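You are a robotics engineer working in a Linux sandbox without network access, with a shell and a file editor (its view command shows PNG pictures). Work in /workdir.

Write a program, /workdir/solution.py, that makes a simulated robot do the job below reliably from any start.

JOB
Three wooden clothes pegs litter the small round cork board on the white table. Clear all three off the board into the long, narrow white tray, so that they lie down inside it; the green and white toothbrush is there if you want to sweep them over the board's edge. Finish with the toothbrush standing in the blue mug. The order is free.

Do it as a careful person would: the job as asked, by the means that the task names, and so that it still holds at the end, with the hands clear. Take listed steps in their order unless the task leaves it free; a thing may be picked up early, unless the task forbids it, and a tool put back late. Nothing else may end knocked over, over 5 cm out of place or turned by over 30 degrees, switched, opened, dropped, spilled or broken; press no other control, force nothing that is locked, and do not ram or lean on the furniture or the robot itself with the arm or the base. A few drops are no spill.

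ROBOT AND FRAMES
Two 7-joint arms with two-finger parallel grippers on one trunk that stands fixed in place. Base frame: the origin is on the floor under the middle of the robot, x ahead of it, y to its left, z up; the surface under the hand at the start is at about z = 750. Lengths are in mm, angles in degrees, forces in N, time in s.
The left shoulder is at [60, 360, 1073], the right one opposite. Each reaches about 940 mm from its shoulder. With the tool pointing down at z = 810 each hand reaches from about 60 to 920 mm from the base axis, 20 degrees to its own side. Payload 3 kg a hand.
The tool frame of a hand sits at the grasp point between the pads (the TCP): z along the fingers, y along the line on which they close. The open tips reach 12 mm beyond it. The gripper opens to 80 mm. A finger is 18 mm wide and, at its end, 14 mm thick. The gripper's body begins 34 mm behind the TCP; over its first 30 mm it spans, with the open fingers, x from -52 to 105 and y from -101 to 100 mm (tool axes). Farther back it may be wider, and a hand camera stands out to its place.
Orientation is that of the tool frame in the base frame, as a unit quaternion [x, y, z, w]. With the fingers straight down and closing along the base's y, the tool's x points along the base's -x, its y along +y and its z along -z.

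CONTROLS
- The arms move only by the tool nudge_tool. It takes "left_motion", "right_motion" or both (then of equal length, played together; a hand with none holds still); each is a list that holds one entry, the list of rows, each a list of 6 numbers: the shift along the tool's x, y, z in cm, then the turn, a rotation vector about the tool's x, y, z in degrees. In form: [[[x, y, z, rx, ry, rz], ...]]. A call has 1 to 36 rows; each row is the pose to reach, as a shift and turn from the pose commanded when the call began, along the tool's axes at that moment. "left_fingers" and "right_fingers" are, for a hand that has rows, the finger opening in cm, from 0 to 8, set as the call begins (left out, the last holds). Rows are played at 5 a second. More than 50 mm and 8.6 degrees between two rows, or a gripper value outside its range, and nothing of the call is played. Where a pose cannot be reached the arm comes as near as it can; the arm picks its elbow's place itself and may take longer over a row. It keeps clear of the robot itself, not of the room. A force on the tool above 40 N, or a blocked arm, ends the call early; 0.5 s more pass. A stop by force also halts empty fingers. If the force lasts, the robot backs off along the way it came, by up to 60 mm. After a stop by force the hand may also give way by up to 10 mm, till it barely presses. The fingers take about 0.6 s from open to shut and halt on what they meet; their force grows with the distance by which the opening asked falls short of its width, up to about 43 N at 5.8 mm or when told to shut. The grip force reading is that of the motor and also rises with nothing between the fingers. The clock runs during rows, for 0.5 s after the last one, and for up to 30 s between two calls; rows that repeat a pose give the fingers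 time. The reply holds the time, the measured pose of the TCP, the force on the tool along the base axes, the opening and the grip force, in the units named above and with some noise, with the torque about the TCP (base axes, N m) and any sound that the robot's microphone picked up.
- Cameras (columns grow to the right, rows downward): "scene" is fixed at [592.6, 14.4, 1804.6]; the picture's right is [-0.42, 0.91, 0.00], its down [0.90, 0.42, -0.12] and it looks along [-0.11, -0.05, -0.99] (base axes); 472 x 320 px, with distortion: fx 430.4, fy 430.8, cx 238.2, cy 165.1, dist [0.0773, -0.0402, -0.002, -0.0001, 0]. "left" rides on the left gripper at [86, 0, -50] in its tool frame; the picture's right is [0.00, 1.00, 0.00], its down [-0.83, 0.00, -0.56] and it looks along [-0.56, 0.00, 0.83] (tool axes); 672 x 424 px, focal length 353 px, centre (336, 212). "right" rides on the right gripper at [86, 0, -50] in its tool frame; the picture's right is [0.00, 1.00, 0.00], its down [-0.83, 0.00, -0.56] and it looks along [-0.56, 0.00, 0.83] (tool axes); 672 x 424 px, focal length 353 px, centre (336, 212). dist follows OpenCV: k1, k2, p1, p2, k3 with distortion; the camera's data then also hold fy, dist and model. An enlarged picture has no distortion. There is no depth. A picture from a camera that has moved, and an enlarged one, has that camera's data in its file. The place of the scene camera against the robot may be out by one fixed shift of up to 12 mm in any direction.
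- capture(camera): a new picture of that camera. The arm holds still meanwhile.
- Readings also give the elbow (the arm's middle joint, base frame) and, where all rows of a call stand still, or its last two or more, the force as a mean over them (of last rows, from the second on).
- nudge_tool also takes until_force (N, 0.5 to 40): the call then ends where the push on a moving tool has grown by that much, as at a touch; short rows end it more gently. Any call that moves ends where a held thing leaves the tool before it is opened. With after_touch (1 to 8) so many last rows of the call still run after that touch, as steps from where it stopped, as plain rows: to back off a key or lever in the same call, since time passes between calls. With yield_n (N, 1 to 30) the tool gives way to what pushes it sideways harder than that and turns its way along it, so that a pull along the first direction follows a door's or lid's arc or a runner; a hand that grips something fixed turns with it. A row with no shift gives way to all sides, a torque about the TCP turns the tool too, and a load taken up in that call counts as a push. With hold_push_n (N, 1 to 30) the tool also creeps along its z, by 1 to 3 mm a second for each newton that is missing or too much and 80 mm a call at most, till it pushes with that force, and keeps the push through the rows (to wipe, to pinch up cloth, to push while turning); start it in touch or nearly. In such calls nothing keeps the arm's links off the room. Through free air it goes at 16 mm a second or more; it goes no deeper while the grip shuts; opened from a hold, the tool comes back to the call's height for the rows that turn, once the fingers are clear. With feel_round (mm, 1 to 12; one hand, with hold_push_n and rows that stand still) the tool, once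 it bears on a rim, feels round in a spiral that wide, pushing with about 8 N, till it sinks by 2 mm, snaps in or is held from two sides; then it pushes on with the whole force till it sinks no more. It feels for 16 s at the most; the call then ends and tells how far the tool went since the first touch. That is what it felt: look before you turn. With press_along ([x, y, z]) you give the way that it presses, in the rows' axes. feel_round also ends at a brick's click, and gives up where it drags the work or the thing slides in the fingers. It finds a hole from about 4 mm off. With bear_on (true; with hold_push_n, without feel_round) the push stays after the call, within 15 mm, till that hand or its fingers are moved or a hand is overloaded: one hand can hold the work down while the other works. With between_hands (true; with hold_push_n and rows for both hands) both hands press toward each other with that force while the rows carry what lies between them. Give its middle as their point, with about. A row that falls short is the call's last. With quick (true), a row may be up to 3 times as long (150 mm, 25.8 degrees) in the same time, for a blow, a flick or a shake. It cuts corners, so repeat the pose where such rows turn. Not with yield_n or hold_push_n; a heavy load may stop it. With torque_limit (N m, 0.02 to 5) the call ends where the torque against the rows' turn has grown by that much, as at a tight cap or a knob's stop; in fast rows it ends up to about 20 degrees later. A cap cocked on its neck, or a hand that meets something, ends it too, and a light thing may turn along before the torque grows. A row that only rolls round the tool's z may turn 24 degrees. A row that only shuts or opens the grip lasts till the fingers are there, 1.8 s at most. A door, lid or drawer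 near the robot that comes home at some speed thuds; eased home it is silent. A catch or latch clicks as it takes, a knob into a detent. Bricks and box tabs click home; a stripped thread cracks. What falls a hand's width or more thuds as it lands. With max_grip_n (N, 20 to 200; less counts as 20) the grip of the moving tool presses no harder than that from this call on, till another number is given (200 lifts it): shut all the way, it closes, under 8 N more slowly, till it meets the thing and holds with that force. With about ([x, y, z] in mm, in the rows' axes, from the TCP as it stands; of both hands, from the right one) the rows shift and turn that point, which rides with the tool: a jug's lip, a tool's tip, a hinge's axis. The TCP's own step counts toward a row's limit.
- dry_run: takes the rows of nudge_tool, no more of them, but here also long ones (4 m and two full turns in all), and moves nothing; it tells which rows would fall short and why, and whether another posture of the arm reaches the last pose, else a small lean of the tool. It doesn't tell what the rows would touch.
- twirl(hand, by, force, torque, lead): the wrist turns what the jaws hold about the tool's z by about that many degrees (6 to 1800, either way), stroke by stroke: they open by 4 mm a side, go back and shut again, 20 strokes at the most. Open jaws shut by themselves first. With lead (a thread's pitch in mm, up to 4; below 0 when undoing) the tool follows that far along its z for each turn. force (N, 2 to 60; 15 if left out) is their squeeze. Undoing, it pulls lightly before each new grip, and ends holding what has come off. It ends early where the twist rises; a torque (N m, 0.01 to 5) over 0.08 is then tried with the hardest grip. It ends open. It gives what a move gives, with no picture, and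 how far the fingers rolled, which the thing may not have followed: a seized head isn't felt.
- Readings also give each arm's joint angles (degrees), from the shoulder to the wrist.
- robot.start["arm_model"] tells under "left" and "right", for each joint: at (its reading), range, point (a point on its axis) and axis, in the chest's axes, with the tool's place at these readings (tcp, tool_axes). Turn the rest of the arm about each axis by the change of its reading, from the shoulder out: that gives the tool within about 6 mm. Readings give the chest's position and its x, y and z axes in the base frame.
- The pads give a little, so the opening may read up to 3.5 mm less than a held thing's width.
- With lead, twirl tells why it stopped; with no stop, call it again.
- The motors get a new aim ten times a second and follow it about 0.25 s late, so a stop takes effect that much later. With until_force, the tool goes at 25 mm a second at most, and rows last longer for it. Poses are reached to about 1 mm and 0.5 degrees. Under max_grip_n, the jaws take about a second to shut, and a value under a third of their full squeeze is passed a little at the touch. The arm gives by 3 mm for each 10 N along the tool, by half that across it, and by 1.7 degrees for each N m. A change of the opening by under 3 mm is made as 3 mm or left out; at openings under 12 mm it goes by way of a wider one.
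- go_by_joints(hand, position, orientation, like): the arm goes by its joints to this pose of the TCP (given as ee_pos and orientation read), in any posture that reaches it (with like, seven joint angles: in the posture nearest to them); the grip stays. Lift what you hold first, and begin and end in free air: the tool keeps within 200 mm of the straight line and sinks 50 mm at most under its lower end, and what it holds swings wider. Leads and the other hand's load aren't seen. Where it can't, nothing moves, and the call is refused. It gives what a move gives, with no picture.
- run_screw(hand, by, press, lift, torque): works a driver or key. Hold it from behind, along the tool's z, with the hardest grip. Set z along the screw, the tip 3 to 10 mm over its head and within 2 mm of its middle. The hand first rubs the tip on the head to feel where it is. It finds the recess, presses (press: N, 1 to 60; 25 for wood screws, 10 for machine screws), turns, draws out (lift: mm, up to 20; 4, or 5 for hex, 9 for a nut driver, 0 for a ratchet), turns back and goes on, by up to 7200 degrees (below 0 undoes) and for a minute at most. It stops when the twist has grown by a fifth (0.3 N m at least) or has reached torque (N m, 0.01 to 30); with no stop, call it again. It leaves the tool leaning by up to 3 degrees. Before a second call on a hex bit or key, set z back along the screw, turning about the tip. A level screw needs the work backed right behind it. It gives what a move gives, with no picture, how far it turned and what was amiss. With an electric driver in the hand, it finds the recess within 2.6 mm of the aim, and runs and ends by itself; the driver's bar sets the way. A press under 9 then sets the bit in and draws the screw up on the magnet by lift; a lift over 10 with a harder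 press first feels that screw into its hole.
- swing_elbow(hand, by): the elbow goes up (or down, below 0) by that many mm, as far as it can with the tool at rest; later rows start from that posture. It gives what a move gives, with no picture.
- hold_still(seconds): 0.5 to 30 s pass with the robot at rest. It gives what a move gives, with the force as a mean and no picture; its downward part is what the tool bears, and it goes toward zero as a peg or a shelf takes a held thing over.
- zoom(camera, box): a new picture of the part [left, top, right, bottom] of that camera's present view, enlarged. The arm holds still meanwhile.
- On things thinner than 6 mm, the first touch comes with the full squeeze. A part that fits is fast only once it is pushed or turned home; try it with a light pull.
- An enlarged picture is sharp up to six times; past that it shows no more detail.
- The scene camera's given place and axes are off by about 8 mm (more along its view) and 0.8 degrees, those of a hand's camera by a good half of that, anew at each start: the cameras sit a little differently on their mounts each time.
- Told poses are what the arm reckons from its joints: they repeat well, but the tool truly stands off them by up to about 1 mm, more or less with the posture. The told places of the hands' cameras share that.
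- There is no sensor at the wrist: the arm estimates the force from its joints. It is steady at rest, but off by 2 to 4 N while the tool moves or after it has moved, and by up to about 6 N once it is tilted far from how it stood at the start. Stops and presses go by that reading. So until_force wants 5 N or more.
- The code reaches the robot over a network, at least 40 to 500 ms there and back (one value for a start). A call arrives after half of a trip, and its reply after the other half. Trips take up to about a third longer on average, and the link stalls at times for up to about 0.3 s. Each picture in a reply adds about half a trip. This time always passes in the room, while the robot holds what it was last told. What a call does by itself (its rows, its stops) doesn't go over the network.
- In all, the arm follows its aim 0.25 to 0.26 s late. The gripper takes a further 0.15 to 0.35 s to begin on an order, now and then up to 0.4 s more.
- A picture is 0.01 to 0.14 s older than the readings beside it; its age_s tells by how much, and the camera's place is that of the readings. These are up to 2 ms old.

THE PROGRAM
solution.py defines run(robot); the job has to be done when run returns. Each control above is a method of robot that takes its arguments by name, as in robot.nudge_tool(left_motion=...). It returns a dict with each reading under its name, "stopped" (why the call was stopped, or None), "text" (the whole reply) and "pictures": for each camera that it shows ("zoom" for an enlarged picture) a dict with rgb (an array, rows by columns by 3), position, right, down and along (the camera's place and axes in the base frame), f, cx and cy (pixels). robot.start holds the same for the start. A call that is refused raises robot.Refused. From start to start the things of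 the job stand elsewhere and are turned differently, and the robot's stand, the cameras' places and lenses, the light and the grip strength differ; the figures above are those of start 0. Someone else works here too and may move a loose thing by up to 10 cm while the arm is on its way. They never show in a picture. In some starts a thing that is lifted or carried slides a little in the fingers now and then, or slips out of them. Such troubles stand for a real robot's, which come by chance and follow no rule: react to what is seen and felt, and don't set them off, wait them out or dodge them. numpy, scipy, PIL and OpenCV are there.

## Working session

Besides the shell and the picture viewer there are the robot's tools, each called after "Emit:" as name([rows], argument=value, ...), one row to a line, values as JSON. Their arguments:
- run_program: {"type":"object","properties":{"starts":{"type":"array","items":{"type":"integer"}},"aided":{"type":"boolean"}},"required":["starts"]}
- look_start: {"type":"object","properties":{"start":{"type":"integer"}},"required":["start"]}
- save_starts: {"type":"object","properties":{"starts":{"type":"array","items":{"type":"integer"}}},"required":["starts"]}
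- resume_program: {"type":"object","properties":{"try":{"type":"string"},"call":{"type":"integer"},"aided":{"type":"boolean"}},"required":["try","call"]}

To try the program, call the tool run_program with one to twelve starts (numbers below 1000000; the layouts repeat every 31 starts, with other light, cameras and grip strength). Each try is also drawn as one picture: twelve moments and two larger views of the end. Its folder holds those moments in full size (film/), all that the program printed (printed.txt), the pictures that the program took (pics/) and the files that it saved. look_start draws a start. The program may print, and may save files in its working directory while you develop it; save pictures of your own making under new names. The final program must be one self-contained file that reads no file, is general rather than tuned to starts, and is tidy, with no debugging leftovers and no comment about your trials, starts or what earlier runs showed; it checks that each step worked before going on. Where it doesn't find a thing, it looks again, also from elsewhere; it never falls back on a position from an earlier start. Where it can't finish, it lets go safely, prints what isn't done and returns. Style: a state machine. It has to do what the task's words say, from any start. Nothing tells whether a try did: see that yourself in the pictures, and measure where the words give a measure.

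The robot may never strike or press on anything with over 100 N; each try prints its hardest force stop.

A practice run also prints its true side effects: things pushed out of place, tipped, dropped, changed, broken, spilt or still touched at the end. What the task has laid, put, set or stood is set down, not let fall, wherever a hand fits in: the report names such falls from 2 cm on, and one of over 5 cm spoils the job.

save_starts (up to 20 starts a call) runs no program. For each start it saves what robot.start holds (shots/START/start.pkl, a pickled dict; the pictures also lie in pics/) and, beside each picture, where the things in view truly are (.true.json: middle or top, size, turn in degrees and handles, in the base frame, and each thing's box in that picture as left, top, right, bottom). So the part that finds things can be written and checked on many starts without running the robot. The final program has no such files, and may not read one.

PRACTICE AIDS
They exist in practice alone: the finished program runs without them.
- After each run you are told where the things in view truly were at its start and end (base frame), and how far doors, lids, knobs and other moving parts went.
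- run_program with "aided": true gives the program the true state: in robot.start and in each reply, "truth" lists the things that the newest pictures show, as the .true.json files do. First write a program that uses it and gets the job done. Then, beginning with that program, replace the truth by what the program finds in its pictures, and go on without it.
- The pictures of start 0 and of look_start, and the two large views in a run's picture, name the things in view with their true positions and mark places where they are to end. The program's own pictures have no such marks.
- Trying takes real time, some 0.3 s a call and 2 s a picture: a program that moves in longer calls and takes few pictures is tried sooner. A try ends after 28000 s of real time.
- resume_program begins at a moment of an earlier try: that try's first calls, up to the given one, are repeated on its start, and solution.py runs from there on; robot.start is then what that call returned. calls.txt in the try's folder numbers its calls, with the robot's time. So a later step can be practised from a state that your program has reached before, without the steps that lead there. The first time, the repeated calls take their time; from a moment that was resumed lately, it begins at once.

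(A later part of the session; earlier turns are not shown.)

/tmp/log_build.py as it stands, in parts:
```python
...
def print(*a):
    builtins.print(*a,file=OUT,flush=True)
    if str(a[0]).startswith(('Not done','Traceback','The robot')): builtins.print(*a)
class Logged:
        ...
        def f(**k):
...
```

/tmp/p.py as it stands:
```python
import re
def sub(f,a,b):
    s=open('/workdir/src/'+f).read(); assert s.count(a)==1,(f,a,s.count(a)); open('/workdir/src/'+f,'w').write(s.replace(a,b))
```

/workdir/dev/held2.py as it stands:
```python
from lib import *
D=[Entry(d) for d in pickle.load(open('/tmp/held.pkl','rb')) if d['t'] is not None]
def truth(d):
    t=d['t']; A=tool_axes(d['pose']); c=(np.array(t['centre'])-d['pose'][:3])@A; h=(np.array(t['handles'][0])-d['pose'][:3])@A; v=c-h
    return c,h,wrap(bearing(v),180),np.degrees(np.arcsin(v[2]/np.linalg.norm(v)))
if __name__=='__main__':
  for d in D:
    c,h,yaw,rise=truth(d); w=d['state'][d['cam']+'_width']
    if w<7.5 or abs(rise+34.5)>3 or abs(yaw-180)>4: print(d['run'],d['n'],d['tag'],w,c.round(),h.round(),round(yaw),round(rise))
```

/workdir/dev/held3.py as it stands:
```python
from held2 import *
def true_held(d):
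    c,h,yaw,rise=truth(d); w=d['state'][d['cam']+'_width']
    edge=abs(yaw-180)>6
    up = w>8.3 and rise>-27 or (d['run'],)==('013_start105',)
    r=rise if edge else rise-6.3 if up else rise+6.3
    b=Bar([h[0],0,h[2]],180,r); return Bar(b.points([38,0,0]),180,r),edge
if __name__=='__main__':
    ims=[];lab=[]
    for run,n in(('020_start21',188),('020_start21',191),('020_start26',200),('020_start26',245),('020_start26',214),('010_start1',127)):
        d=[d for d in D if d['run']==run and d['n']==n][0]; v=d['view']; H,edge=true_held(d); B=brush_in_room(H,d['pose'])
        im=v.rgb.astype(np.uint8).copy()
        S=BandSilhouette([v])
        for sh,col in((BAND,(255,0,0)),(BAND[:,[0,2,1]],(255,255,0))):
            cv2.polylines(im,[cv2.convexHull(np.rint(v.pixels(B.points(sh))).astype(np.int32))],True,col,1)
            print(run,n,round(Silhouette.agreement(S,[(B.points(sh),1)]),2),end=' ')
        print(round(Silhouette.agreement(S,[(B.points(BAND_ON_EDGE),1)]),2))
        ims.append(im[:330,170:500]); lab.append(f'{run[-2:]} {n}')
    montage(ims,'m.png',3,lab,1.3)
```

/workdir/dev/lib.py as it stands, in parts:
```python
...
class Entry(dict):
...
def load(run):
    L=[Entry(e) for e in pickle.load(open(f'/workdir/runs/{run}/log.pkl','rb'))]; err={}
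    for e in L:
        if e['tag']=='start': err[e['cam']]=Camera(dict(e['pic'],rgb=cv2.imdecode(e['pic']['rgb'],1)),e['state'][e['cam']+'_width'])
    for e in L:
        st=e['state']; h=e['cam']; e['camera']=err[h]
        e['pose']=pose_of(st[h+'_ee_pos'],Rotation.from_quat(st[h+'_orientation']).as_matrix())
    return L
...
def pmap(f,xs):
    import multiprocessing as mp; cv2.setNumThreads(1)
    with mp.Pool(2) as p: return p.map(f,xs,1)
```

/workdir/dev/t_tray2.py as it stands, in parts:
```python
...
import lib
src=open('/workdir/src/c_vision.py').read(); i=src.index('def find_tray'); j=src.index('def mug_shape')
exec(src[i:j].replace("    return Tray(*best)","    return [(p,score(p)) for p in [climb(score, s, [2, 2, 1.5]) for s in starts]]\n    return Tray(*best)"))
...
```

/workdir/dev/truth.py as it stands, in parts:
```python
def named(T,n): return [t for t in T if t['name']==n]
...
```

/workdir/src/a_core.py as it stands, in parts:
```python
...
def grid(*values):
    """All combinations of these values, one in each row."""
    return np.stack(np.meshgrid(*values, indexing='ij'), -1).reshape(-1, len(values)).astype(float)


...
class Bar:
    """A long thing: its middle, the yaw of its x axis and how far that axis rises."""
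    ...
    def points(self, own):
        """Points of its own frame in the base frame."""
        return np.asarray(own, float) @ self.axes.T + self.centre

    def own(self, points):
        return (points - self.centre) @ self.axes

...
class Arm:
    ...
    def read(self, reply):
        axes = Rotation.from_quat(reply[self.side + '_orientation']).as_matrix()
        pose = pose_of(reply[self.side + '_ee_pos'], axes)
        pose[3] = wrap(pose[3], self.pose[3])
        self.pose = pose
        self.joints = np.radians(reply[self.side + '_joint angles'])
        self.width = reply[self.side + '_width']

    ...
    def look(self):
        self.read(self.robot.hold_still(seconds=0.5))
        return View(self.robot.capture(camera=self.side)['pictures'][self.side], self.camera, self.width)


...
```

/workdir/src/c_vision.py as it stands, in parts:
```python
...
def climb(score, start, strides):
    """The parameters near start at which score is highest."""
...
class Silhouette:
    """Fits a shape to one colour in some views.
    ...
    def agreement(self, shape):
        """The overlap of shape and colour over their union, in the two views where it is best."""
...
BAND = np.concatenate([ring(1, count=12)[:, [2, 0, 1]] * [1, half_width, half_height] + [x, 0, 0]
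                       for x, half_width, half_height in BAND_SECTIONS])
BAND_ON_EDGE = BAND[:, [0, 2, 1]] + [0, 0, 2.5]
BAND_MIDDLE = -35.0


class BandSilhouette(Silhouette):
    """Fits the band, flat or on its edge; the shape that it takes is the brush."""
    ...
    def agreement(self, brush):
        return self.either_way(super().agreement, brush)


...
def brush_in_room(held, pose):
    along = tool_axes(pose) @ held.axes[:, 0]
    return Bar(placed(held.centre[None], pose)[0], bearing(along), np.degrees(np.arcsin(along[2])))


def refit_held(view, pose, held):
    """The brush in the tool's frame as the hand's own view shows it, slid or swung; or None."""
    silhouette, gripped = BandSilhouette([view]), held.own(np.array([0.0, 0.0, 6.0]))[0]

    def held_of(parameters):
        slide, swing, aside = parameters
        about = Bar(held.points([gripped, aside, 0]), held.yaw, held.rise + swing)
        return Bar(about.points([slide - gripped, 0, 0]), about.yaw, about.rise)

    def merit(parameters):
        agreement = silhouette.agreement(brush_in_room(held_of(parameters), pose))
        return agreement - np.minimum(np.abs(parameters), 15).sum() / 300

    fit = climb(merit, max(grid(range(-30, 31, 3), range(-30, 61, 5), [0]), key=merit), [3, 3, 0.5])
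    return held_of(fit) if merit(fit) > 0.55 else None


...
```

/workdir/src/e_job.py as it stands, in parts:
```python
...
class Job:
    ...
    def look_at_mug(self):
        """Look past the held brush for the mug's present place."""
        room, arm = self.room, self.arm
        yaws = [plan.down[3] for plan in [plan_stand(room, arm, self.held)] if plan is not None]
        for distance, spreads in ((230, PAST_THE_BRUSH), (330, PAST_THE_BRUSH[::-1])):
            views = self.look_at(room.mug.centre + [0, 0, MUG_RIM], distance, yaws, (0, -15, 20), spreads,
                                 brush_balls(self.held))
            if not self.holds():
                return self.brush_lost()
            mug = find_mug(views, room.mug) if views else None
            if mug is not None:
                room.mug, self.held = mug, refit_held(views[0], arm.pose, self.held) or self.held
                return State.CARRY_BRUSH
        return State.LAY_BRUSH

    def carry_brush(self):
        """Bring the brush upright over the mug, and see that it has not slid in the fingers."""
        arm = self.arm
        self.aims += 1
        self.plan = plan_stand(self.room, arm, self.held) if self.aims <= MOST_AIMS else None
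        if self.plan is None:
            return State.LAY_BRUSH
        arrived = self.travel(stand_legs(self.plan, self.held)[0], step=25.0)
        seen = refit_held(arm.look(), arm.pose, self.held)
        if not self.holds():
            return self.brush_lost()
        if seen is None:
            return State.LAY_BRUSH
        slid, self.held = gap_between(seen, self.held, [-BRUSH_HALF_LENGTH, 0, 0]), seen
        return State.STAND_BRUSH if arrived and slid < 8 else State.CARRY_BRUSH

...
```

View /workdir/view/m.png

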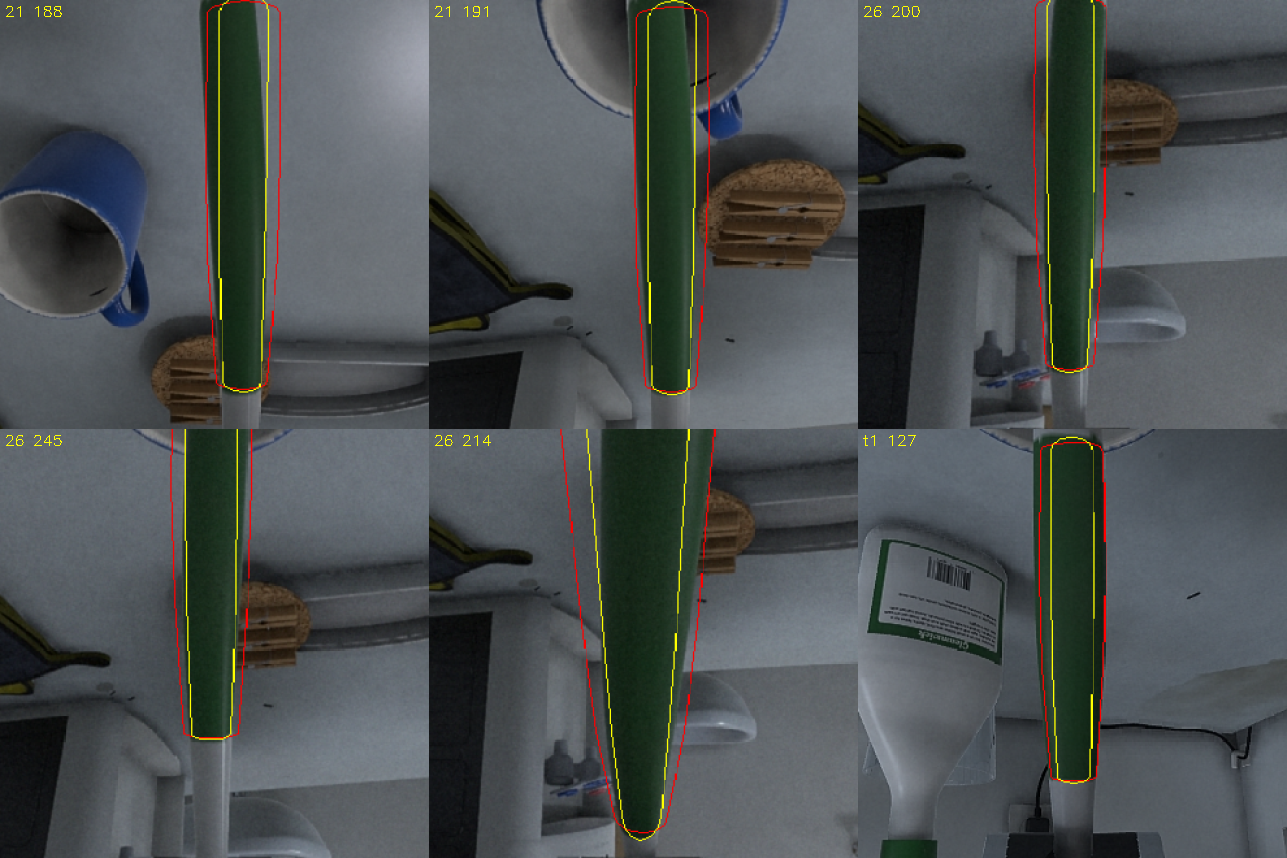

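```bash
cd /workdir/dev; cat > held4.py <<'E'
from held3 import *
EDGE2=BAND[:,[0,2,1]]*[1,1.1,1]
def refit2(view,pose,held,width,mode):
    silhouette, gripped = Silhouette([view],'green','blue'), held.own(np.array([0.0, 0.0, 6.0]))[0]
    def held_of(p):
        slide, swing, skew = p
        about = Bar(held.points([gripped, 0, 0]), held.yaw+skew, held.rise + swing)
        return Bar(about.points([slide - gripped, 0, 0]), about.yaw, about.rise)
    out=[]
    for band in (BAND,EDGE2):
        def merit(p):
            return silhouette.agreement([(brush_in_room(held_of(p), pose).points(band),1)]) - np.minimum(np.abs(p), 15).sum() / 300
        fit = climb(merit, max(grid(range(-30, 31, 3), range(-30, 71, 5), [0]), key=merit), [3, 3, 0.5])
        out.append((merit(fit),fit,held_of(fit)))
    return out
def one(i):
    d=D[i]; H,edge=true_held(d); w=d['state'][d['cam']+'_width']
    swung=H.rise>-10
    prior=Bar(H.centre,180,H.rise)
    if swung:
        g=H.points([H.own(np.array([0,0,6.]))[0],0,0]); a=H.own(np.array([0,0,6.]))[0]
        prior=Bar(Bar(g,180,-28).points([-a,0,0]),180,-28)
    old=refit_held(d['view'],d['pose'],prior); new=refit2(d['view'],d['pose'],prior,w,0)
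    err=lambda b: np.nan if b is None else np.linalg.norm(b.points([-95,0,0])-H.points([-95,0,0]))
    d.pop('view')
    return (d['run'],d['n'],d['tag'],w,edge,swung,err(old),[(round(m,2),f.round(),round(err(b))) for m,f,b in new])
if __name__=='__main__':
    idx=[i for i,d in enumerate(D) if d['tag']!='STAND_BRUSH' and (i%7==0 or d['run']>='012')]
    for r in pmap(one,idx): print(*r[:6],round(r[6],0),*r[7])
E
time python held4.py
```

```text
010_start1 154 LOOK_AT_MUG 8.3 False False 6.0 (np.float64(0.95), array([-0.,  2., -1.]), 4) (np.float64(0.83), array([-8., 27., -1.]), 57)
010_start1 198 LOOK_AT_MUG 8.3 False False 5.0 (np.float64(0.95), array([-1.,  2., -0.]), 4) (np.float64(0.83), array([-7., 26., -1.]), 54)
010_start1 221 CARRY_BRUSH 8.6 False False 7.0 (np.float64(0.95), array([-1.,  4.,  0.]), 8) (np.float64(0.84), array([-7., 27., -1.]), 56)
010_start1 332 LOOK_AT_MUG 8.3 False False 3.0 (np.float64(0.94), array([ 0.,  2., -1.]), 4) (np.float64(0.8), array([-6., 27., -0.]), 56)
010_start1 409 LOOK_AT_MUG 8.6 False False 3.0 (np.float64(0.96), array([-1.,  1.,  0.]), 3) (np.float64(0.84), array([-6., 25., -0.]), 52)
010_start1 432 CARRY_BRUSH 8.3 False False 7.0 (np.float64(0.94), array([-1.,  2.,  1.]), 5) (np.float64(0.84), array([-8., 27., -0.]), 56)
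010_start1 499 CARRY_BRUSH 8.0 False False 4.0 (np.float64(0.94), array([-1.,  2., -1.]), 4) (np.float64(0.83), array([-8., 26., -1.]), 56)
010_start1 546 LOOK_AT_MUG 7.7 False False 7.0 (np.float64(0.94), array([-1.,  3., -0.]), 6) (np.float64(0.82), array([-9., 27.,  0.]), 60)
010_start1 591 LOOK_AT_MUG 8.0 False False 5.0 (np.float64(0.95), array([-1.,  2.,  0.]), 5) (np.float64(0.84), array([-8., 27., -0.]), 57)
010_start1 614 CARRY_BRUSH 8.0 False False 8.0 (np.float64(0.96), array([-0.,  4.,  0.]), 8) (np.float64(0.85), array([-8., 28., -1.]), 60)
010_start1 680 CARRY_BRUSH 8.0 False False 5.0 (np.float64(0.93), array([-0.,  2.,  0.]), 5) (np.float64(0.81), array([-8., 27.,  0.]), 57)
010_start1 772 LOOK_AT_MUG 8.3 False False 2.0 (np.float64(0.96), array([-0.,  1.,  0.]), 3) (np.float64(0.84), array([-7., 26., -0.]), 54)
010_start11 124 LOOK_AT_MUG 8.2 False False 2.0 (np.float64(0.95), array([-0.,  2., -0.]), 4) (np.float64(0.83), array([-7., 24., -0.]), 51)
010_start11 169 LOOK_AT_MUG 8.0 False False 3.0 (np.float64(0.94), array([ 0.,  1., -1.]), 3) (np.float64(0.79), array([-6., 25., -1.]), 53)
010_start11 192 CARRY_BRUSH 8.0 False False 1.0 (np.float64(0.94), array([ 0.,  0., -0.]), 1) (np.float64(0.79), array([-6., 23., -0.]), 49)
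010_start12 107 CARRY_BRUSH 8.1 False False 4.0 (np.float64(0.95), array([0., 2., 0.]), 5) (np.float64(0.83), array([-6., 23.,  0.]), 48)
010_start12 154 LOOK_AT_MUG 7.8 False False 4.0 (np.float64(0.93), array([-1.,  2.,  0.]), 4) (np.float64(0.82), array([-7., 23.,  1.]), 49)
010_start12 199 LOOK_AT_MUG 8.1 False False 4.0 (np.float64(0.95), array([ 0.,  2., -0.]), 5) (np.float64(0.83), array([-6., 26., -1.]), 54)
010_start12 222 CARRY_BRUSH 8.1 False False 3.0 (np.float64(0.94), array([-1.,  1., -1.]), 3) (np.float64(0.82), array([-8., 26., -1.]), 54)
010_start12 288 CARRY_BRUSH 7.8 False False 3.0 (np.float64(0.95), array([-0.,  2.,  0.]), 4) (np.float64(0.83), array([-6., 24.,  0.]), 49)
010_start12 380 LOOK_AT_MUG 7.8 False False 4.0 (np.float64(0.94), array([-0.,  2., -1.]), 4) (np.float64(0.82), array([-7., 26., -1.]), 54)
010_start12 444 LOOK_AT_MUG 8.1 False False 5.0 (np.float64(0.93), array([-0.,  3.,  1.]), 6) (np.float64(0.81), array([-6., 24.,  1.]), 51)
010_start12 468 CARRY_BRUSH 8.1 False False 4.0 (np.float64(0.95), array([ 0.,  1., -0.]), 3) (np.float64(0.84), array([-7., 24.,  0.]), 50)
010_start12 560 LOOK_AT_MUG 7.8 False False 3.0 (np.float64(0.94), array([ 0.,  3., -1.]), 5) (np.float64(0.82), array([-6., 26., -1.]), 54)
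010_start12 625 LOOK_AT_MUG 7.8 False False 3.0 (np.float64(0.94), array([-1.,  1., -0.]), 3) (np.float64(0.83), array([-7., 24.,  0.]), 50)
010_start12 648 CARRY_BRUSH 7.8 False False 3.0 (np.float64(0.95), array([-0.,  2., -0.]), 3) (np.float64(0.83), array([-7., 24.,  0.]), 50)
010_start12 693 CARRY_BRUSH 7.8 False False 4.0 (np.float64(0.95), array([-0.,  2.,  0.]), 4) (np.float64(0.83), array([-6., 25., -0.]), 53)
010_start12 740 LOOK_AT_MUG 7.8 False False 3.0 (np.float64(0.94), array([ 0.,  2., -1.]), 5) (np.float64(0.82), array([-6., 25., -1.]), 53)
010_start12 848 LOOK_AT_MUG 7.8 False False 5.0 (np.float64(0.94), array([-0.,  3., -0.]), 6) (np.float64(0.83), array([-7., 26., -1.]), 54)
010_start14 136 LOOK_AT_MUG 8.4 False False 3.0 (np.float64(0.92), array([0., 1., 0.]), 3) (np.float64(0.79), array([-5., 25.,  0.]), 52)
010_start14 159 CARRY_BRUSH 8.4 False False 2.0 (np.float64(0.92), array([0., 1., 0.]), 3) (np.float64(0.78), array([-2., 26., -0.]), 52)
010_start14 203 CARRY_BRUSH 8.2 False False 5.0 (np.float64(0.91), array([-1.,  3.,  0.]), 6) (np.float64(0.81), array([-8., 29., -1.]), 60)
010_start3 160 LOOK_AT_MUG 7.9 False False 3.0 (np.float64(0.93), array([0., 2., 1.]), 4) (np.float64(0.81), array([-7., 26., -0.]), 55)
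010_start3 204 LOOK_AT_MUG 7.9 False False 3.0 (np.float64(0.94), array([-0.,  1.,  1.]), 3) (np.float64(0.76), array([-2.,  7., -0.]), 15)
010_start3 227 CARRY_BRUSH 7.9 False False 2.0 (np.float64(0.93), array([-1.,  1.,  0.]), 2) (np.float64(0.82), array([-8., 25.,  1.]), 53)
010_start3 291 CARRY_BRUSH 7.7 False False 2.0 (np.float64(0.95), array([-0.,  0.,  0.]), 1) (np.float64(0.83), array([-7., 24., -0.]), 52)
010_start3 338 LOOK_AT_MUG 7.7 False False 3.0 (np.float64(0.93), array([0., 1., 1.]), 3) (np.float64(0.8), array([-6., 26., -0.]), 54)
010_start3 382 LOOK_AT_MUG 7.9 False False 3.0 (np.float64(0.93), array([-0.,  2.,  0.]), 4) (np.float64(0.82), array([-8., 25.,  1.]), 53)
010_start3 405 CARRY_BRUSH 7.9 False False 3.0 (np.float64(0.93), array([-1.,  2.,  0.]), 4) (np.float64(0.81), array([-9., 25.,  1.]), 53)
010_start3 471 CARRY_BRUSH 7.9 False False 2.0 (np.float64(0.95), array([ 0.,  1., -0.]), 2) (np.float64(0.82), array([-6., 25., -1.]), 52)
010_start3 562 LOOK_AT_MUG 7.9 False False 4.0 (np.float64(0.93), array([-1.,  2.,  1.]), 5) (np.float64(0.76), array([-0.,  0., -1.]), 3)
010_start3 626 LOOK_AT_MUG 7.9 False False 7.0 (np.float64(0.94), array([0., 4., 1.]), 8) (np.float64(0.82), array([-6., 26., -0.]), 54)
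010_start3 649 CARRY_BRUSH 7.9 False False 2.0 (np.float64(0.94), array([-0.,  1.,  1.]), 2) (np.float64(0.82), array([-7., 24., -0.]), 52)
010_start3 740 LOOK_AT_MUG 7.9 False False 5.0 (np.float64(0.94), array([-1.,  2.,  0.]), 4) (np.float64(0.82), array([-8., 25.,  1.]), 54)
010_start8 133 LOOK_AT_MUG 8.1 False False 2.0 (np.float64(0.94), array([-1.,  2., -0.]), 5) (np.float64(0.82), array([-8., 26., -1.]), 55)
010_start9 150 CARRY_BRUSH 8.1 False False 4.0 (np.float64(0.94), array([-0.,  2., -0.]), 4) (np.float64(0.78), array([ 4., 27., -0.]), 53)
010_start9 241 LOOK_AT_MUG 8.3 False False 2.0 (np.float64(0.93), array([-0.,  1., -1.]), 2) (np.float64(0.81), array([-7., 25., -0.]), 52)
010_start9 309 LOOK_AT_MUG 8.3 False False 3.0 (np.float64(0.94), array([-0.,  1., -1.]), 3) (np.float64(0.79), array([ 3., 27., -1.]), 52)
010_start9 332 CARRY_BRUSH 7.6 False False 3.0 (np.float64(0.95), array([-0.,  2., -0.]), 4) (np.float64(0.81), array([-7., 25., -0.]), 54)
012_start31 427 LOOK_AT_MUG 7.8 False False 1.0 (np.float64(0.95), array([-1.,  1., -0.]), 1) (np.float64(0.84), array([-8., 25., -0.]), 54)
012_start31 430 CARRY_BRUSH 7.8 False False 3.0 (np.float64(0.95), array([-1.,  1.,  0.]), 3) (np.float64(0.84), array([-7., 24., -0.]), 53)
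012_start33 341 LOOK_AT_MUG 8.3 False False 4.0 (np.float64(0.95), array([-1.,  2.,  0.]), 3) (np.float64(0.84), array([-7., 25., -0.]), 51)
012_start33 344 CARRY_BRUSH 8.3 False False 4.0 (np.float64(0.96), array([0., 2., 0.]), 4) (np.float64(0.85), array([-6., 24., -0.]), 50)
012_start38 256 LOOK_AT_MUG 8.6 False False 1.0 (np.float64(0.93), array([ 0.,  1., -1.]), 3) (np.float64(0.74), array([ 0., -0.,  2.]), 3)
012_start38 259 CARRY_BRUSH 8.6 False False 2.0 (np.float64(0.94), array([-0.,  1., -1.]), 2) (np.float64(0.74), array([ 0., -0.,  2.]), 2)
012_start40 237 LOOK_AT_MUG 7.2 False False 2.0 (np.float64(0.96), array([-2., -0., -1.]), 2) (np.float64(0.86), array([-3., 23., -2.]), 54)
012_start40 240 CARRY_BRUSH 7.2 False False 1.0 (np.float64(0.95), array([-1., -0.,  0.]), 1) (np.float64(0.83), array([-2., 23., -1.]), 53)
012_start40 248 LOOK_AT_MUG 7.2 False False 2.0 (np.float64(0.95), array([-1., -1.,  0.]), 2) (np.float64(0.83), array([-3., 23., -1.]), 54)
012_start40 251 CARRY_BRUSH 7.2 False False 4.0 (np.float64(0.94), array([-2., -1., -0.]), 4) (np.float64(0.78), array([-2., 22., -2.]), 52)
012_start40 254 CARRY_BRUSH 7.2 False False 2.0 (np.float64(0.94), array([-2., -1.,  0.]), 2) (np.float64(0.78), array([-1., 23., -1.]), 54)
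012_start44 256 LOOK_AT_MUG 9.0 False False 1.0 (np.float64(0.95), array([-1., -0., -0.]), 1) (np.float64(0.85), array([-7., 21., -0.]), 44)
012_start44 259 CARRY_BRUSH 9.0 False False 1.0 (np.float64(0.96), array([-1.,  0., -0.]), 1) (np.float64(0.85), array([-7., 21., -0.]), 44)
012_start61 257 LOOK_AT_MUG 7.9 False False 5.0 (np.float64(0.94), array([-2.,  3., -0.]), 7) (np.float64(0.82), array([-8., 24., -1.]), 51)
012_start61 260 CARRY_BRUSH 7.9 False False 7.0 (np.float64(0.93), array([-1.,  4., -0.]), 8) (np.float64(0.81), array([-7., 25., -1.]), 52)
013_start101 351 LOOK_AT_MUG 5.0 True False 56.0 (np.float64(0.8), array([  1., -31.,   1.]), 64) (np.float64(0.89), array([-0.,  0., -1.]), 1)
013_start101 354 CARRY_BRUSH 5.0 True False 58.0 (np.float64(0.8), array([  0., -30.,   1.]), 62) (np.float64(0.89), array([-0.,  0., -1.]), 1)
013_start101 406 LOOK_AT_MUG 7.0 False False 3.0 (np.float64(0.93), array([-0.,  3., -1.]), 6) (np.float64(0.75), array([-0., -0.,  1.]), 2)
013_start101 409 CARRY_BRUSH 7.0 False False 5.0 (np.float64(0.92), array([-1.,  2., -0.]), 5) (np.float64(0.8), array([-8., 26., -1.]), 58)
013_start105 243 LOOK_AT_MUG 8.0 False False 1.0 (np.float64(0.92), array([-0.,  0.,  0.]), 1) (np.float64(0.78), array([-7., 24.,  1.]), 49)
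013_start105 246 CARRY_BRUSH 8.0 False False 1.0 (np.float64(0.91), array([-1.,  1.,  0.]), 2) (np.float64(0.77), array([-6., 25.,  1.]), 52)
013_start116 347 LOOK_AT_MUG 8.0 False False 4.0 (np.float64(0.94), array([-0.,  2., -1.]), 4) (np.float64(0.78), array([-0.,  0.,  1.]), 2)
013_start116 350 CARRY_BRUSH 8.0 False False 4.0 (np.float64(0.95), array([-1.,  2.,  0.]), 3) (np.float64(0.76), array([-6., 26.,  2.]), 55)
013_start93 410 LOOK_AT_MUG 7.8 False False 4.0 (np.float64(0.93), array([ 1.,  2., -0.]), 4) (np.float64(0.81), array([-5., 24.,  1.]), 51)
013_start93 413 CARRY_BRUSH 7.8 False False 3.0 (np.float64(0.94), array([ 0.,  1., -0.]), 3) (np.float64(0.8), array([-7., 24.,  1.]), 51)
013_start95 357 LOOK_AT_MUG 8.4 False False 7.0 (np.float64(0.94), array([-3.,  3., -0.]), 7) (np.float64(0.86), array([-11.,  25.,  -1.]), 54)
013_start95 360 CARRY_BRUSH 8.4 False False 8.0 (np.float64(0.94), array([-3.,  3., -0.]), 7) (np.float64(0.86), array([-10.,  24.,  -1.]), 53)
013_start97 268 LOOK_AT_MUG 7.0 False False 2.0 (np.float64(0.9), array([-0., -1., -0.]), 1) (np.float64(0.79), array([0., 0., 0.]), 1)
013_start97 271 CARRY_BRUSH 7.2 True False 1.0 (np.float64(0.88), array([-0.,  0.,  1.]), 1) (np.float64(0.8), array([0., 1., 0.]), 2)
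018_start21 172 LOOK_AT_MUG 8.3 False False 7.0 (np.float64(0.94), array([0., 3., 0.]), 7) (np.float64(0.81), array([-6., 24., -1.]), 50)
018_start21 175 CARRY_BRUSH 8.3 False False 7.0 (np.float64(0.94), array([-0.,  3.,  0.]), 7) (np.float64(0.82), array([-7., 24., -1.]), 51)
018_start26 194 LOOK_AT_MUG 8.4 False False 1.0 (np.float64(0.94), array([1., 0., 1.]), 2) (np.float64(0.79), array([ 1., -0., -1.]), 1)
018_start26 197 CARRY_BRUSH 8.4 False False 1.0 (np.float64(0.94), array([-0.,  1.,  1.]), 3) (np.float64(0.79), array([ 0., -0., -1.]), 1)
020_start21 188 LOOK_AT_MUG 6.2 True False 47.0 (np.float64(0.78), array([ -1., -25.,   1.]), 51) (np.float64(0.89), array([ 0.,  0., -1.]), 3)
020_start21 191 CARRY_BRUSH 6.0 True False 52.0 (np.float64(0.78), array([-27., -20.,  -1.]), 52) (np.float64(0.89), array([-1.,  1., -1.]), 3)
020_start21 199 LOOK_AT_MUG 5.2 True True 26.0 (np.float64(0.81), array([-0., 30.,  0.]), 26) (np.float64(0.79), array([-0., 40., -1.]), 6)
020_start21 202 CARRY_BRUSH 5.5 True True 86.0 (np.float64(0.75), array([ 3., -0.,  0.]), 85) (np.float64(0.71), array([-0., 36.,  0.]), 13)
020_start21 209 LOOK_AT_MUG 5.2 True True 25.0 (np.float64(0.87), array([-0., 72., -0.]), 24) (np.float64(0.87), array([ 0., 74., -0.]), 28)
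020_start21 261 LOOK_AT_MUG 6.2 True False 53.0 (np.float64(0.78), array([-27., -21.,  -0.]), 54) (np.float64(0.9), array([-1.,  0., -1.]), 2)
020_start21 264 CARRY_BRUSH 6.0 True False 53.0 (np.float64(0.79), array([-26., -20.,  -0.]), 52) (np.float64(0.89), array([-0.,  0., -1.]), 2)
020_start21 272 LOOK_AT_MUG 6.0 True False 53.0 (np.float64(0.78), array([ -2., -25.,   0.]), 52) (np.float64(0.89), array([-0.,  0., -1.]), 3)
020_start21 275 CARRY_BRUSH 6.0 True False 47.0 (np.float64(0.77), array([ -4., -24.,   0.]), 49) (np.float64(0.89), array([ 0.,  0., -1.]), 3)
020_start21 283 LOOK_AT_MUG 6.0 True False 51.0 (np.float64(0.78), array([ -1., -25.,   0.]), 52) (np.float64(0.9), array([ 0.,  1., -2.]), 3)
020_start21 286 CARRY_BRUSH 6.0 True False 51.0 (np.float64(0.77), array([ -3., -23.,  -0.]), 47) (np.float64(0.89), array([-0.,  0., -1.]), 3)
020_start26 197 LOOK_AT_MUG 6.3 True False 1.0 (np.float64(0.77), array([-34., -23.,   0.]), 64) (np.float64(0.88), array([ 0., -0.,  0.]), 0)
020_start26 200 CARRY_BRUSH 6.3 True False 58.0 (np.float64(0.77), array([ -4., -28.,   0.]), 57) (np.float64(0.89), array([-0., -0.,  1.]), 1)
020_start26 203 CARRY_BRUSH 6.3 True False 1.0 (np.float64(0.75), array([  0., -30.,   0.]), 61) (np.float64(0.88), array([0., 0., 0.]), 1)
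020_start26 211 LOOK_AT_MUG 5.9 True True 64.0 (np.float64(0.83), array([0., 7., 0.]), 65) (np.float64(0.84), array([-0., 37.,  1.]), 4)
020_start26 214 CARRY_BRUSH 5.9 True True 65.0 (np.float64(0.84), array([0., 9., 0.]), 60) (np.float64(0.82), array([ 0., 31.,  0.]), 16)
020_start26 242 LOOK_AT_MUG 5.5 True False 46.0 (np.float64(0.8), array([ -2., -20.,   0.]), 45) (np.float64(0.9), array([ 0.,  0., -0.]), 0)
020_start26 245 CARRY_BRUSH 5.5 True False 46.0 (np.float64(0.81), array([ -5., -20.,   0.]), 47) (np.float64(0.91), array([-0.,  0.,  0.]), 1)
020_start26 252 LOOK_AT_MUG 5.3 True True 38.0 (np.float64(0.86), array([-0., 16.,  0.]), 35) (np.float64(0.88), array([-0., 31.,  0.]), 1)
020_start26 255 CARRY_BRUSH 5.3 True True 39.0 (np.float64(0.81), array([ 0., 16., -0.]), 33) (np.float64(0.83), array([-0., 31., -0.]), 1)
020_start26 262 LOOK_AT_MUG 5.3 True True nan (np.float64(0.35), array([24., 54.,  1.]), 22) (np.float64(0.31), array([19., 56.,  1.]), 17)
020_start26 265 CARRY_BRUSH 5.3 True True nan (np.float64(0.4), array([23., 54.,  0.]), 21) (np.float64(0.37), array([18., 55.,  0.]), 16)
020_start26 290 LOOK_AT_MUG 6.3 True False 61.0 (np.float64(0.76), array([  1., -33.,   1.]), 66) (np.float64(0.9), array([ 1., -0.,  1.]), 3)
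020_start26 293 CARRY_BRUSH 6.3 True False 60.0 (np.float64(0.77), array([  0., -31.,   0.]), 62) (np.float64(0.9), array([-0., -0.,  1.]), 2)
020_start26 301 LOOK_AT_MUG 5.9 True True 73.0 (np.float64(0.84), array([0., 3., 0.]), 73) (np.float64(0.85), array([-1., 37.,  2.]), 5)
020_start26 304 CARRY_BRUSH 5.9 True True 70.0 (np.float64(0.81), array([0., 4., 0.]), 69) (np.float64(0.81), array([-1., 36.,  2.]), 6)
020_start26 449 LOOK_AT_MUG 8.6 False False 1.0 (np.float64(0.94), array([-0., -1.,  0.]), 3) (np.float64(0.78), array([ 0., -1., -1.]), 3)
020_start26 452 CARRY_BRUSH 8.6 False False 2.0 (np.float64(0.94), array([-0., -1.,  0.]), 2) (np.float64(0.77), array([-7., 22.,  0.]), 45)
real	0m30.645s
user	0m59.106s
sys	0m0.311s
```

```bash
cd /workdir/dev; cat > /tmp/e1.py <<'E'
exec(open('/tmp/p.py').read())
sub('c_vision.py','''def refit_held(view, pose, held):
    """The brush in the tool's frame as the hand's own view shows it, slid or swung; or None."""
    silhouette, gripped = BandSilhouette([view]), held.own(np.array([0.0, 0.0, 6.0]))[0]

    def held_of(parameters):
        slide, swing, aside = parameters
        about = Bar(held.points([gripped, aside, 0]), held.yaw, held.rise + swing)
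        return Bar(about.points([slide - gripped, 0, 0]), about.yaw, about.rise)

    def merit(parameters):
        agreement = silhouette.agreement(brush_in_room(held_of(parameters), pose))
        return agreement - np.minimum(np.abs(parameters), 15).sum() / 300

    fit = climb(merit, max(grid(range(-30, 31, 3), range(-30, 61, 5), [0]), key=merit), [3, 3, 0.5])
    return held_of(fit) if merit(fit) > 0.55 else None
''','''def refit_held(view, arm, held):
    """The brush in the tool's frame as the hand's own view shows it, slid or swung; or None.

    The width of the grip hints at whether the band is seen flat or on its edge."""
    silhouette, gripped = Silhouette([view], 'green', 'blue'), held.own(np.array([0.0, 0.0, 6.0]))[0]

    def held_of(parameters):
        slide, swing, skew = parameters
        about = Bar(held.points([gripped, 0, 0]), held.yaw + skew, held.rise + swing)
        return Bar(about.points([slide - gripped, 0, 0]), about.yaw, about.rise)

    def fitted(band, bonus):
        def merit(parameters):
            agreement = silhouette.agreement([(brush_in_room(held_of(parameters), arm.pose).points(band), 1)])
            return agreement - np.minimum(np.abs(parameters), 15).sum() / 300

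        fit = climb(merit, max(grid(range(-30, 31, 3), range(-30, 71, 5), [0]), key=merit), [3, 3, 0.5])
        return merit(fit) + bonus, held_of(fit)

    on_edge = fitted(BAND[:, [0, 2, 1]] * [1, 1.1, 1], 0.05 * np.sign(NECK_ON_EDGE - arm.width))
    best_merit, best = max(fitted(BAND, 0.0), on_edge, key=lambda fit: fit[0])
    return best if best_merit > 0.55 else None
''')
sub('c_vision.py','BAND_MIDDLE = -35.0\n','BAND_MIDDLE = -35.0\nNECK_ON_EDGE = 6.7  # a grip on the neck that is narrower than this holds the brush on its edge\n')
sub('e_job.py','refit_held(views[0], arm.pose, self.held)','refit_held(views[0], arm, self.held)')
sub('e_job.py','refit_held(arm.look(), arm.pose, self.held)','refit_held(arm.look(), arm, self.held)')
E
python /tmp/e1.py; cat > held5.py <<'E'
from held3 import *
from types import SimpleNamespace as NS
def one(i):
    d=D[i]; H,edge=true_held(d); w=d['state'][d['cam']+'_width']
    swung=H.rise>-10
    prior=Bar(H.centre,180,H.rise)
    if swung:
        g=H.points([H.own(np.array([0,0,6.]))[0],0,0]); a=H.own(np.array([0,0,6.]))[0]
        prior=Bar(Bar(g,180,-28).points([-a,0,0]),180,-28)
    t=time.time(); b=refit_held(d['view'],NS(pose=d['pose'],width=w),prior); t=time.time()-t
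    err=np.nan if b is None else np.linalg.norm(b.points([-95,0,0])-H.points([-95,0,0]))
    m=named([],'x')
    foot=None if b is None else brush_in_room(b,d['pose']).points([-95,0,0]).round()
    d.pop('view')
    return (d['run'],d['n'],d['tag'],w,edge,swung,round(err,0),foot,round(t,1))
if __name__=='__main__':
    idx=[i for i,d in enumerate(D) if d['tag']=='STAND_BRUSH' and (i%3==0 or d['run']>='012') or d['run']>='020']
    R=pmap(one,idx); print(len(R),np.nanpercentile([r[6] for r in R],[50,90]))
    for r in R:
        if not r[6]<10 or r[5]: print(*r)
E
time python held5.py
```

```text
115 [3.  6.2]
007_start2 86 STAND_BRUSH 8.4 False False 11.0 [ 591. -153.  861.] 0.3
012_start40 244 STAND_BRUSH 7.2 False False 18.0 [ 639. -195.  753.] 0.3
012_start44 263 STAND_BRUSH 9.0 False False nan None 0.3
013_start116 354 STAND_BRUSH 8.0 False False 76.0 [627.  40. 748.] 0.3
013_start95 364 STAND_BRUSH 8.4 False False nan None 0.3
013_start97 275 STAND_BRUSH 6.5 True False 103.0 [ 562. -285.  743.] 0.3
018_start21 179 STAND_BRUSH 8.3 False False nan None 0.3
020_start21 195 STAND_BRUSH 5.5 True True 6.0 [ 674. -142.  845.] 0.3
020_start21 199 LOOK_AT_MUG 5.2 True True 6.0 [ 573. -189. 1013.] 0.3
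020_start21 202 CARRY_BRUSH 5.5 True True 13.0 [686. -90. 874.] 0.3
020_start21 205 STAND_BRUSH 5.2 True True 27.0 [ 675. -136.  864.] 0.3
020_start21 209 LOOK_AT_MUG 5.2 True True 28.0 [ 580. -158. 1075.] 0.3
020_start26 207 STAND_BRUSH 5.9 True True 4.0 [ 638. -159.  849.] 0.3
020_start26 211 LOOK_AT_MUG 5.9 True True 4.0 [ 538. -206. 1005.] 0.3
020_start26 214 CARRY_BRUSH 5.9 True True 16.0 [ 650. -124.  887.] 0.3
020_start26 248 STAND_BRUSH 5.3 True True 1.0 [ 642. -153.  842.] 0.3
020_start26 252 LOOK_AT_MUG 5.3 True True 1.0 [ 534. -222. 1001.] 0.3
020_start26 255 CARRY_BRUSH 5.3 True True 1.0 [ 650. -120.  886.] 0.3
020_start26 258 STAND_BRUSH 5.5 True True nan None 0.3
020_start26 262 LOOK_AT_MUG 5.3 True True nan None 0.3
020_start26 265 CARRY_BRUSH 5.3 True True nan None 0.3
020_start26 297 STAND_BRUSH 5.9 True True 5.0 [665.  11. 850.] 0.3
020_start26 301 LOOK_AT_MUG 5.9 True True 5.0 [ 581.   81. 1005.] 0.3
020_start26 304 CARRY_BRUSH 5.9 True True 6.0 [665. -21. 894.] 0.3
020_start26 307 STAND_BRUSH 5.5 True True 54.0 [652.  11. 795.] 0.4
real	0m19.451s
user	0m37.326s
sys	0m0.302s
```

```bash
cd /workdir/dev; cat > held6.py <<'E'
from lib import *
from types import SimpleNamespace as NS
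D=[Entry(d) for d in pickle.load(open('/tmp/held.pkl','rb'))]
def one(i):
    d=D[i]; p=D[i-1]
    if p['run']!=d['run'] or p['tag']!='CARRY_BRUSH': return None
    W=lambda d:NS(pose=d['pose'],width=d['state'][d['cam']+'_width'])
    prior=refit_held(p['view'],W(p),Bar([18,0,21],180,-28)); p.pop('view')
    if prior is None: return None
    b=refit_held(d['view'],W(d),prior); d.pop('view')
    z=lambda b: np.nan if b is None else brush_in_room(b,d['pose']).points([-95,0,0])[2].round()
    return d['run'],d['n'],z(prior),z(b)
R=[r for r in pmap(one,[i for i,d in enumerate(D) if d['tag']=='STAND_BRUSH']) if r]
print(len(R))
for r in R:
    if not abs(r[3]-758)<8: print(*r)
E
time python held6.py
```

```text
213
010_start1 130 812.0 812.0
010_start1 140 812.0 812.0
010_start1 150 812.0 812.0
010_start1 160 810.0 810.0
010_start1 170 813.0 813.0
010_start1 204 813.0 813.0
010_start1 214 812.0 812.0
010_start1 224 812.0 812.0
010_start1 234 812.0 812.0
010_start1 244 812.0 812.0
010_start1 298 812.0 812.0
010_start1 308 813.0 813.0
010_start1 318 812.0 812.0
010_start1 328 812.0 812.0
010_start1 338 813.0 813.0
010_start1 405 813.0 813.0
010_start1 415 812.0 812.0
010_start1 425 814.0 814.0
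010_start1 435 812.0 812.0
010_start1 445 812.0 813.0
010_start1 502 812.0 812.0
010_start1 512 812.0 812.0
010_start1 522 810.0 810.0
010_start1 532 812.0 812.0
010_start1 542 813.0 813.0
010_start1 577 813.0 813.0
010_start1 587 813.0 811.0
010_start1 597 812.0 812.0
010_start1 607 812.0 812.0
010_start1 617 812.0 812.0
010_start1 673 812.0 810.0
010_start1 683 811.0 811.0
010_start1 693 813.0 813.0
010_start1 703 812.0 812.0
010_start1 713 812.0 812.0
010_start1 748 813.0 813.0
010_start1 758 813.0 813.0
010_start1 768 812.0 812.0
010_start1 778 812.0 812.0
010_start1 788 812.0 812.0
010_start11 155 811.0 811.0
010_start11 165 812.0 812.0
010_start11 175 812.0 812.0
010_start11 185 812.0 812.0
010_start11 195 813.0 813.0
010_start11 251 811.0 812.0
010_start12 110 813.0 813.0
010_start12 120 812.0 812.0
010_start12 130 811.0 812.0
010_start12 140 812.0 812.0
010_start12 150 811.0 812.0
010_start12 185 812.0 812.0
010_start12 195 812.0 812.0
010_start12 205 811.0 811.0
010_start12 215 812.0 812.0
010_start12 225 811.0 811.0
010_start12 281 813.0 813.0
010_start12 291 812.0 812.0
010_start12 301 812.0 812.0
010_start12 311 812.0 813.0
010_start12 321 812.0 812.0
010_start12 356 813.0 813.0
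010_start12 366 812.0 812.0
010_start12 376 812.0 812.0
010_start12 386 811.0 811.0
010_start12 396 812.0 812.0
010_start12 451 812.0 812.0
010_start12 461 812.0 812.0
010_start12 471 812.0 812.0
010_start12 481 812.0 812.0
010_start12 491 812.0 812.0
010_start12 526 812.0 812.0
010_start12 536 812.0 812.0
010_start12 546 811.0 812.0
010_start12 556 812.0 812.0
010_start12 566 811.0 811.0
010_start12 621 811.0 811.0
010_start12 631 811.0 811.0
010_start12 641 812.0 812.0
010_start12 651 812.0 812.0
010_start12 661 811.0 811.0
010_start12 696 811.0 811.0
010_start12 706 812.0 812.0
010_start12 716 812.0 812.0
010_start12 726 812.0 812.0
010_start12 736 811.0 811.0
010_start12 814 813.0 813.0
010_start12 824 812.0 812.0
010_start12 834 811.0 811.0
010_start12 844 812.0 812.0
010_start12 854 812.0 812.0
010_start14 132 813.0 814.0
010_start14 142 813.0 813.0
010_start14 152 812.0 812.0
010_start14 162 813.0 813.0
010_start14 172 813.0 813.0
010_start14 206 814.0 814.0
010_start3 126 811.0 811.0
010_start3 136 812.0 812.0
010_start3 146 812.0 812.0
010_start3 156 811.0 812.0
010_start3 166 812.0 812.0
010_start3 200 812.0 813.0
010_start3 210 812.0 812.0
010_start3 220 812.0 812.0
010_start3 230 811.0 811.0
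010_start3 240 812.0 811.0
010_start3 294 812.0 812.0
010_start3 304 812.0 812.0
010_start3 314 813.0 813.0
010_start3 324 812.0 812.0
010_start3 334 813.0 812.0
010_start3 368 812.0 812.0
010_start3 378 812.0 812.0
010_start3 388 812.0 813.0
010_start3 398 812.0 811.0
010_start3 408 812.0 812.0
010_start3 464 813.0 813.0
010_start3 474 812.0 812.0
010_start3 484 812.0 812.0
010_start3 494 812.0 812.0
010_start3 504 812.0 812.0
010_start3 538 813.0 813.0
010_start3 548 811.0 812.0
010_start3 558 811.0 811.0
010_start3 568 811.0 811.0
010_start3 578 812.0 812.0
010_start3 632 813.0 813.0
010_start3 642 811.0 811.0
010_start3 652 812.0 812.0
010_start3 662 811.0 811.0
010_start3 672 811.0 811.0
010_start3 706 812.0 812.0
010_start3 716 812.0 812.0
010_start3 726 811.0 811.0
010_start3 736 811.0 811.0
010_start3 746 812.0 812.0
010_start7 116 813.0 813.0
010_start8 139 813.0 813.0
010_start9 143 812.0 812.0
010_start9 153 812.0 813.0
010_start9 163 812.0 811.0
010_start9 173 812.0 813.0
010_start9 183 812.0 812.0
010_start9 217 812.0 812.0
010_start9 227 812.0 812.0
010_start9 237 813.0 813.0
010_start9 247 812.0 812.0
010_start9 257 810.0 810.0
010_start9 315 812.0 812.0
010_start9 325 814.0 814.0
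010_start9 335 812.0 811.0
010_start9 345 813.0 812.0
010_start9 355 813.0 813.0
012_start44 263 760.0 nan
013_start116 354 758.0 750.0
013_start95 364 757.0 nan
013_start97 275 747.0 742.0
014_start50 131 757.0 nan
018_start21 179 758.0 nan
019_start59 136 757.0 nan
019_start64 132 758.0 nan
020_start21 195 778.0 851.0
020_start21 205 803.0 874.0
020_start21 268 799.0 800.0
020_start21 279 797.0 797.0
020_start26 207 783.0 847.0
020_start26 248 794.0 846.0
020_start26 258 795.0 nan
020_start26 297 785.0 849.0
020_start26 307 798.0 841.0
real	1m8.406s
user	2m12.422s
sys	0m2.209s
```

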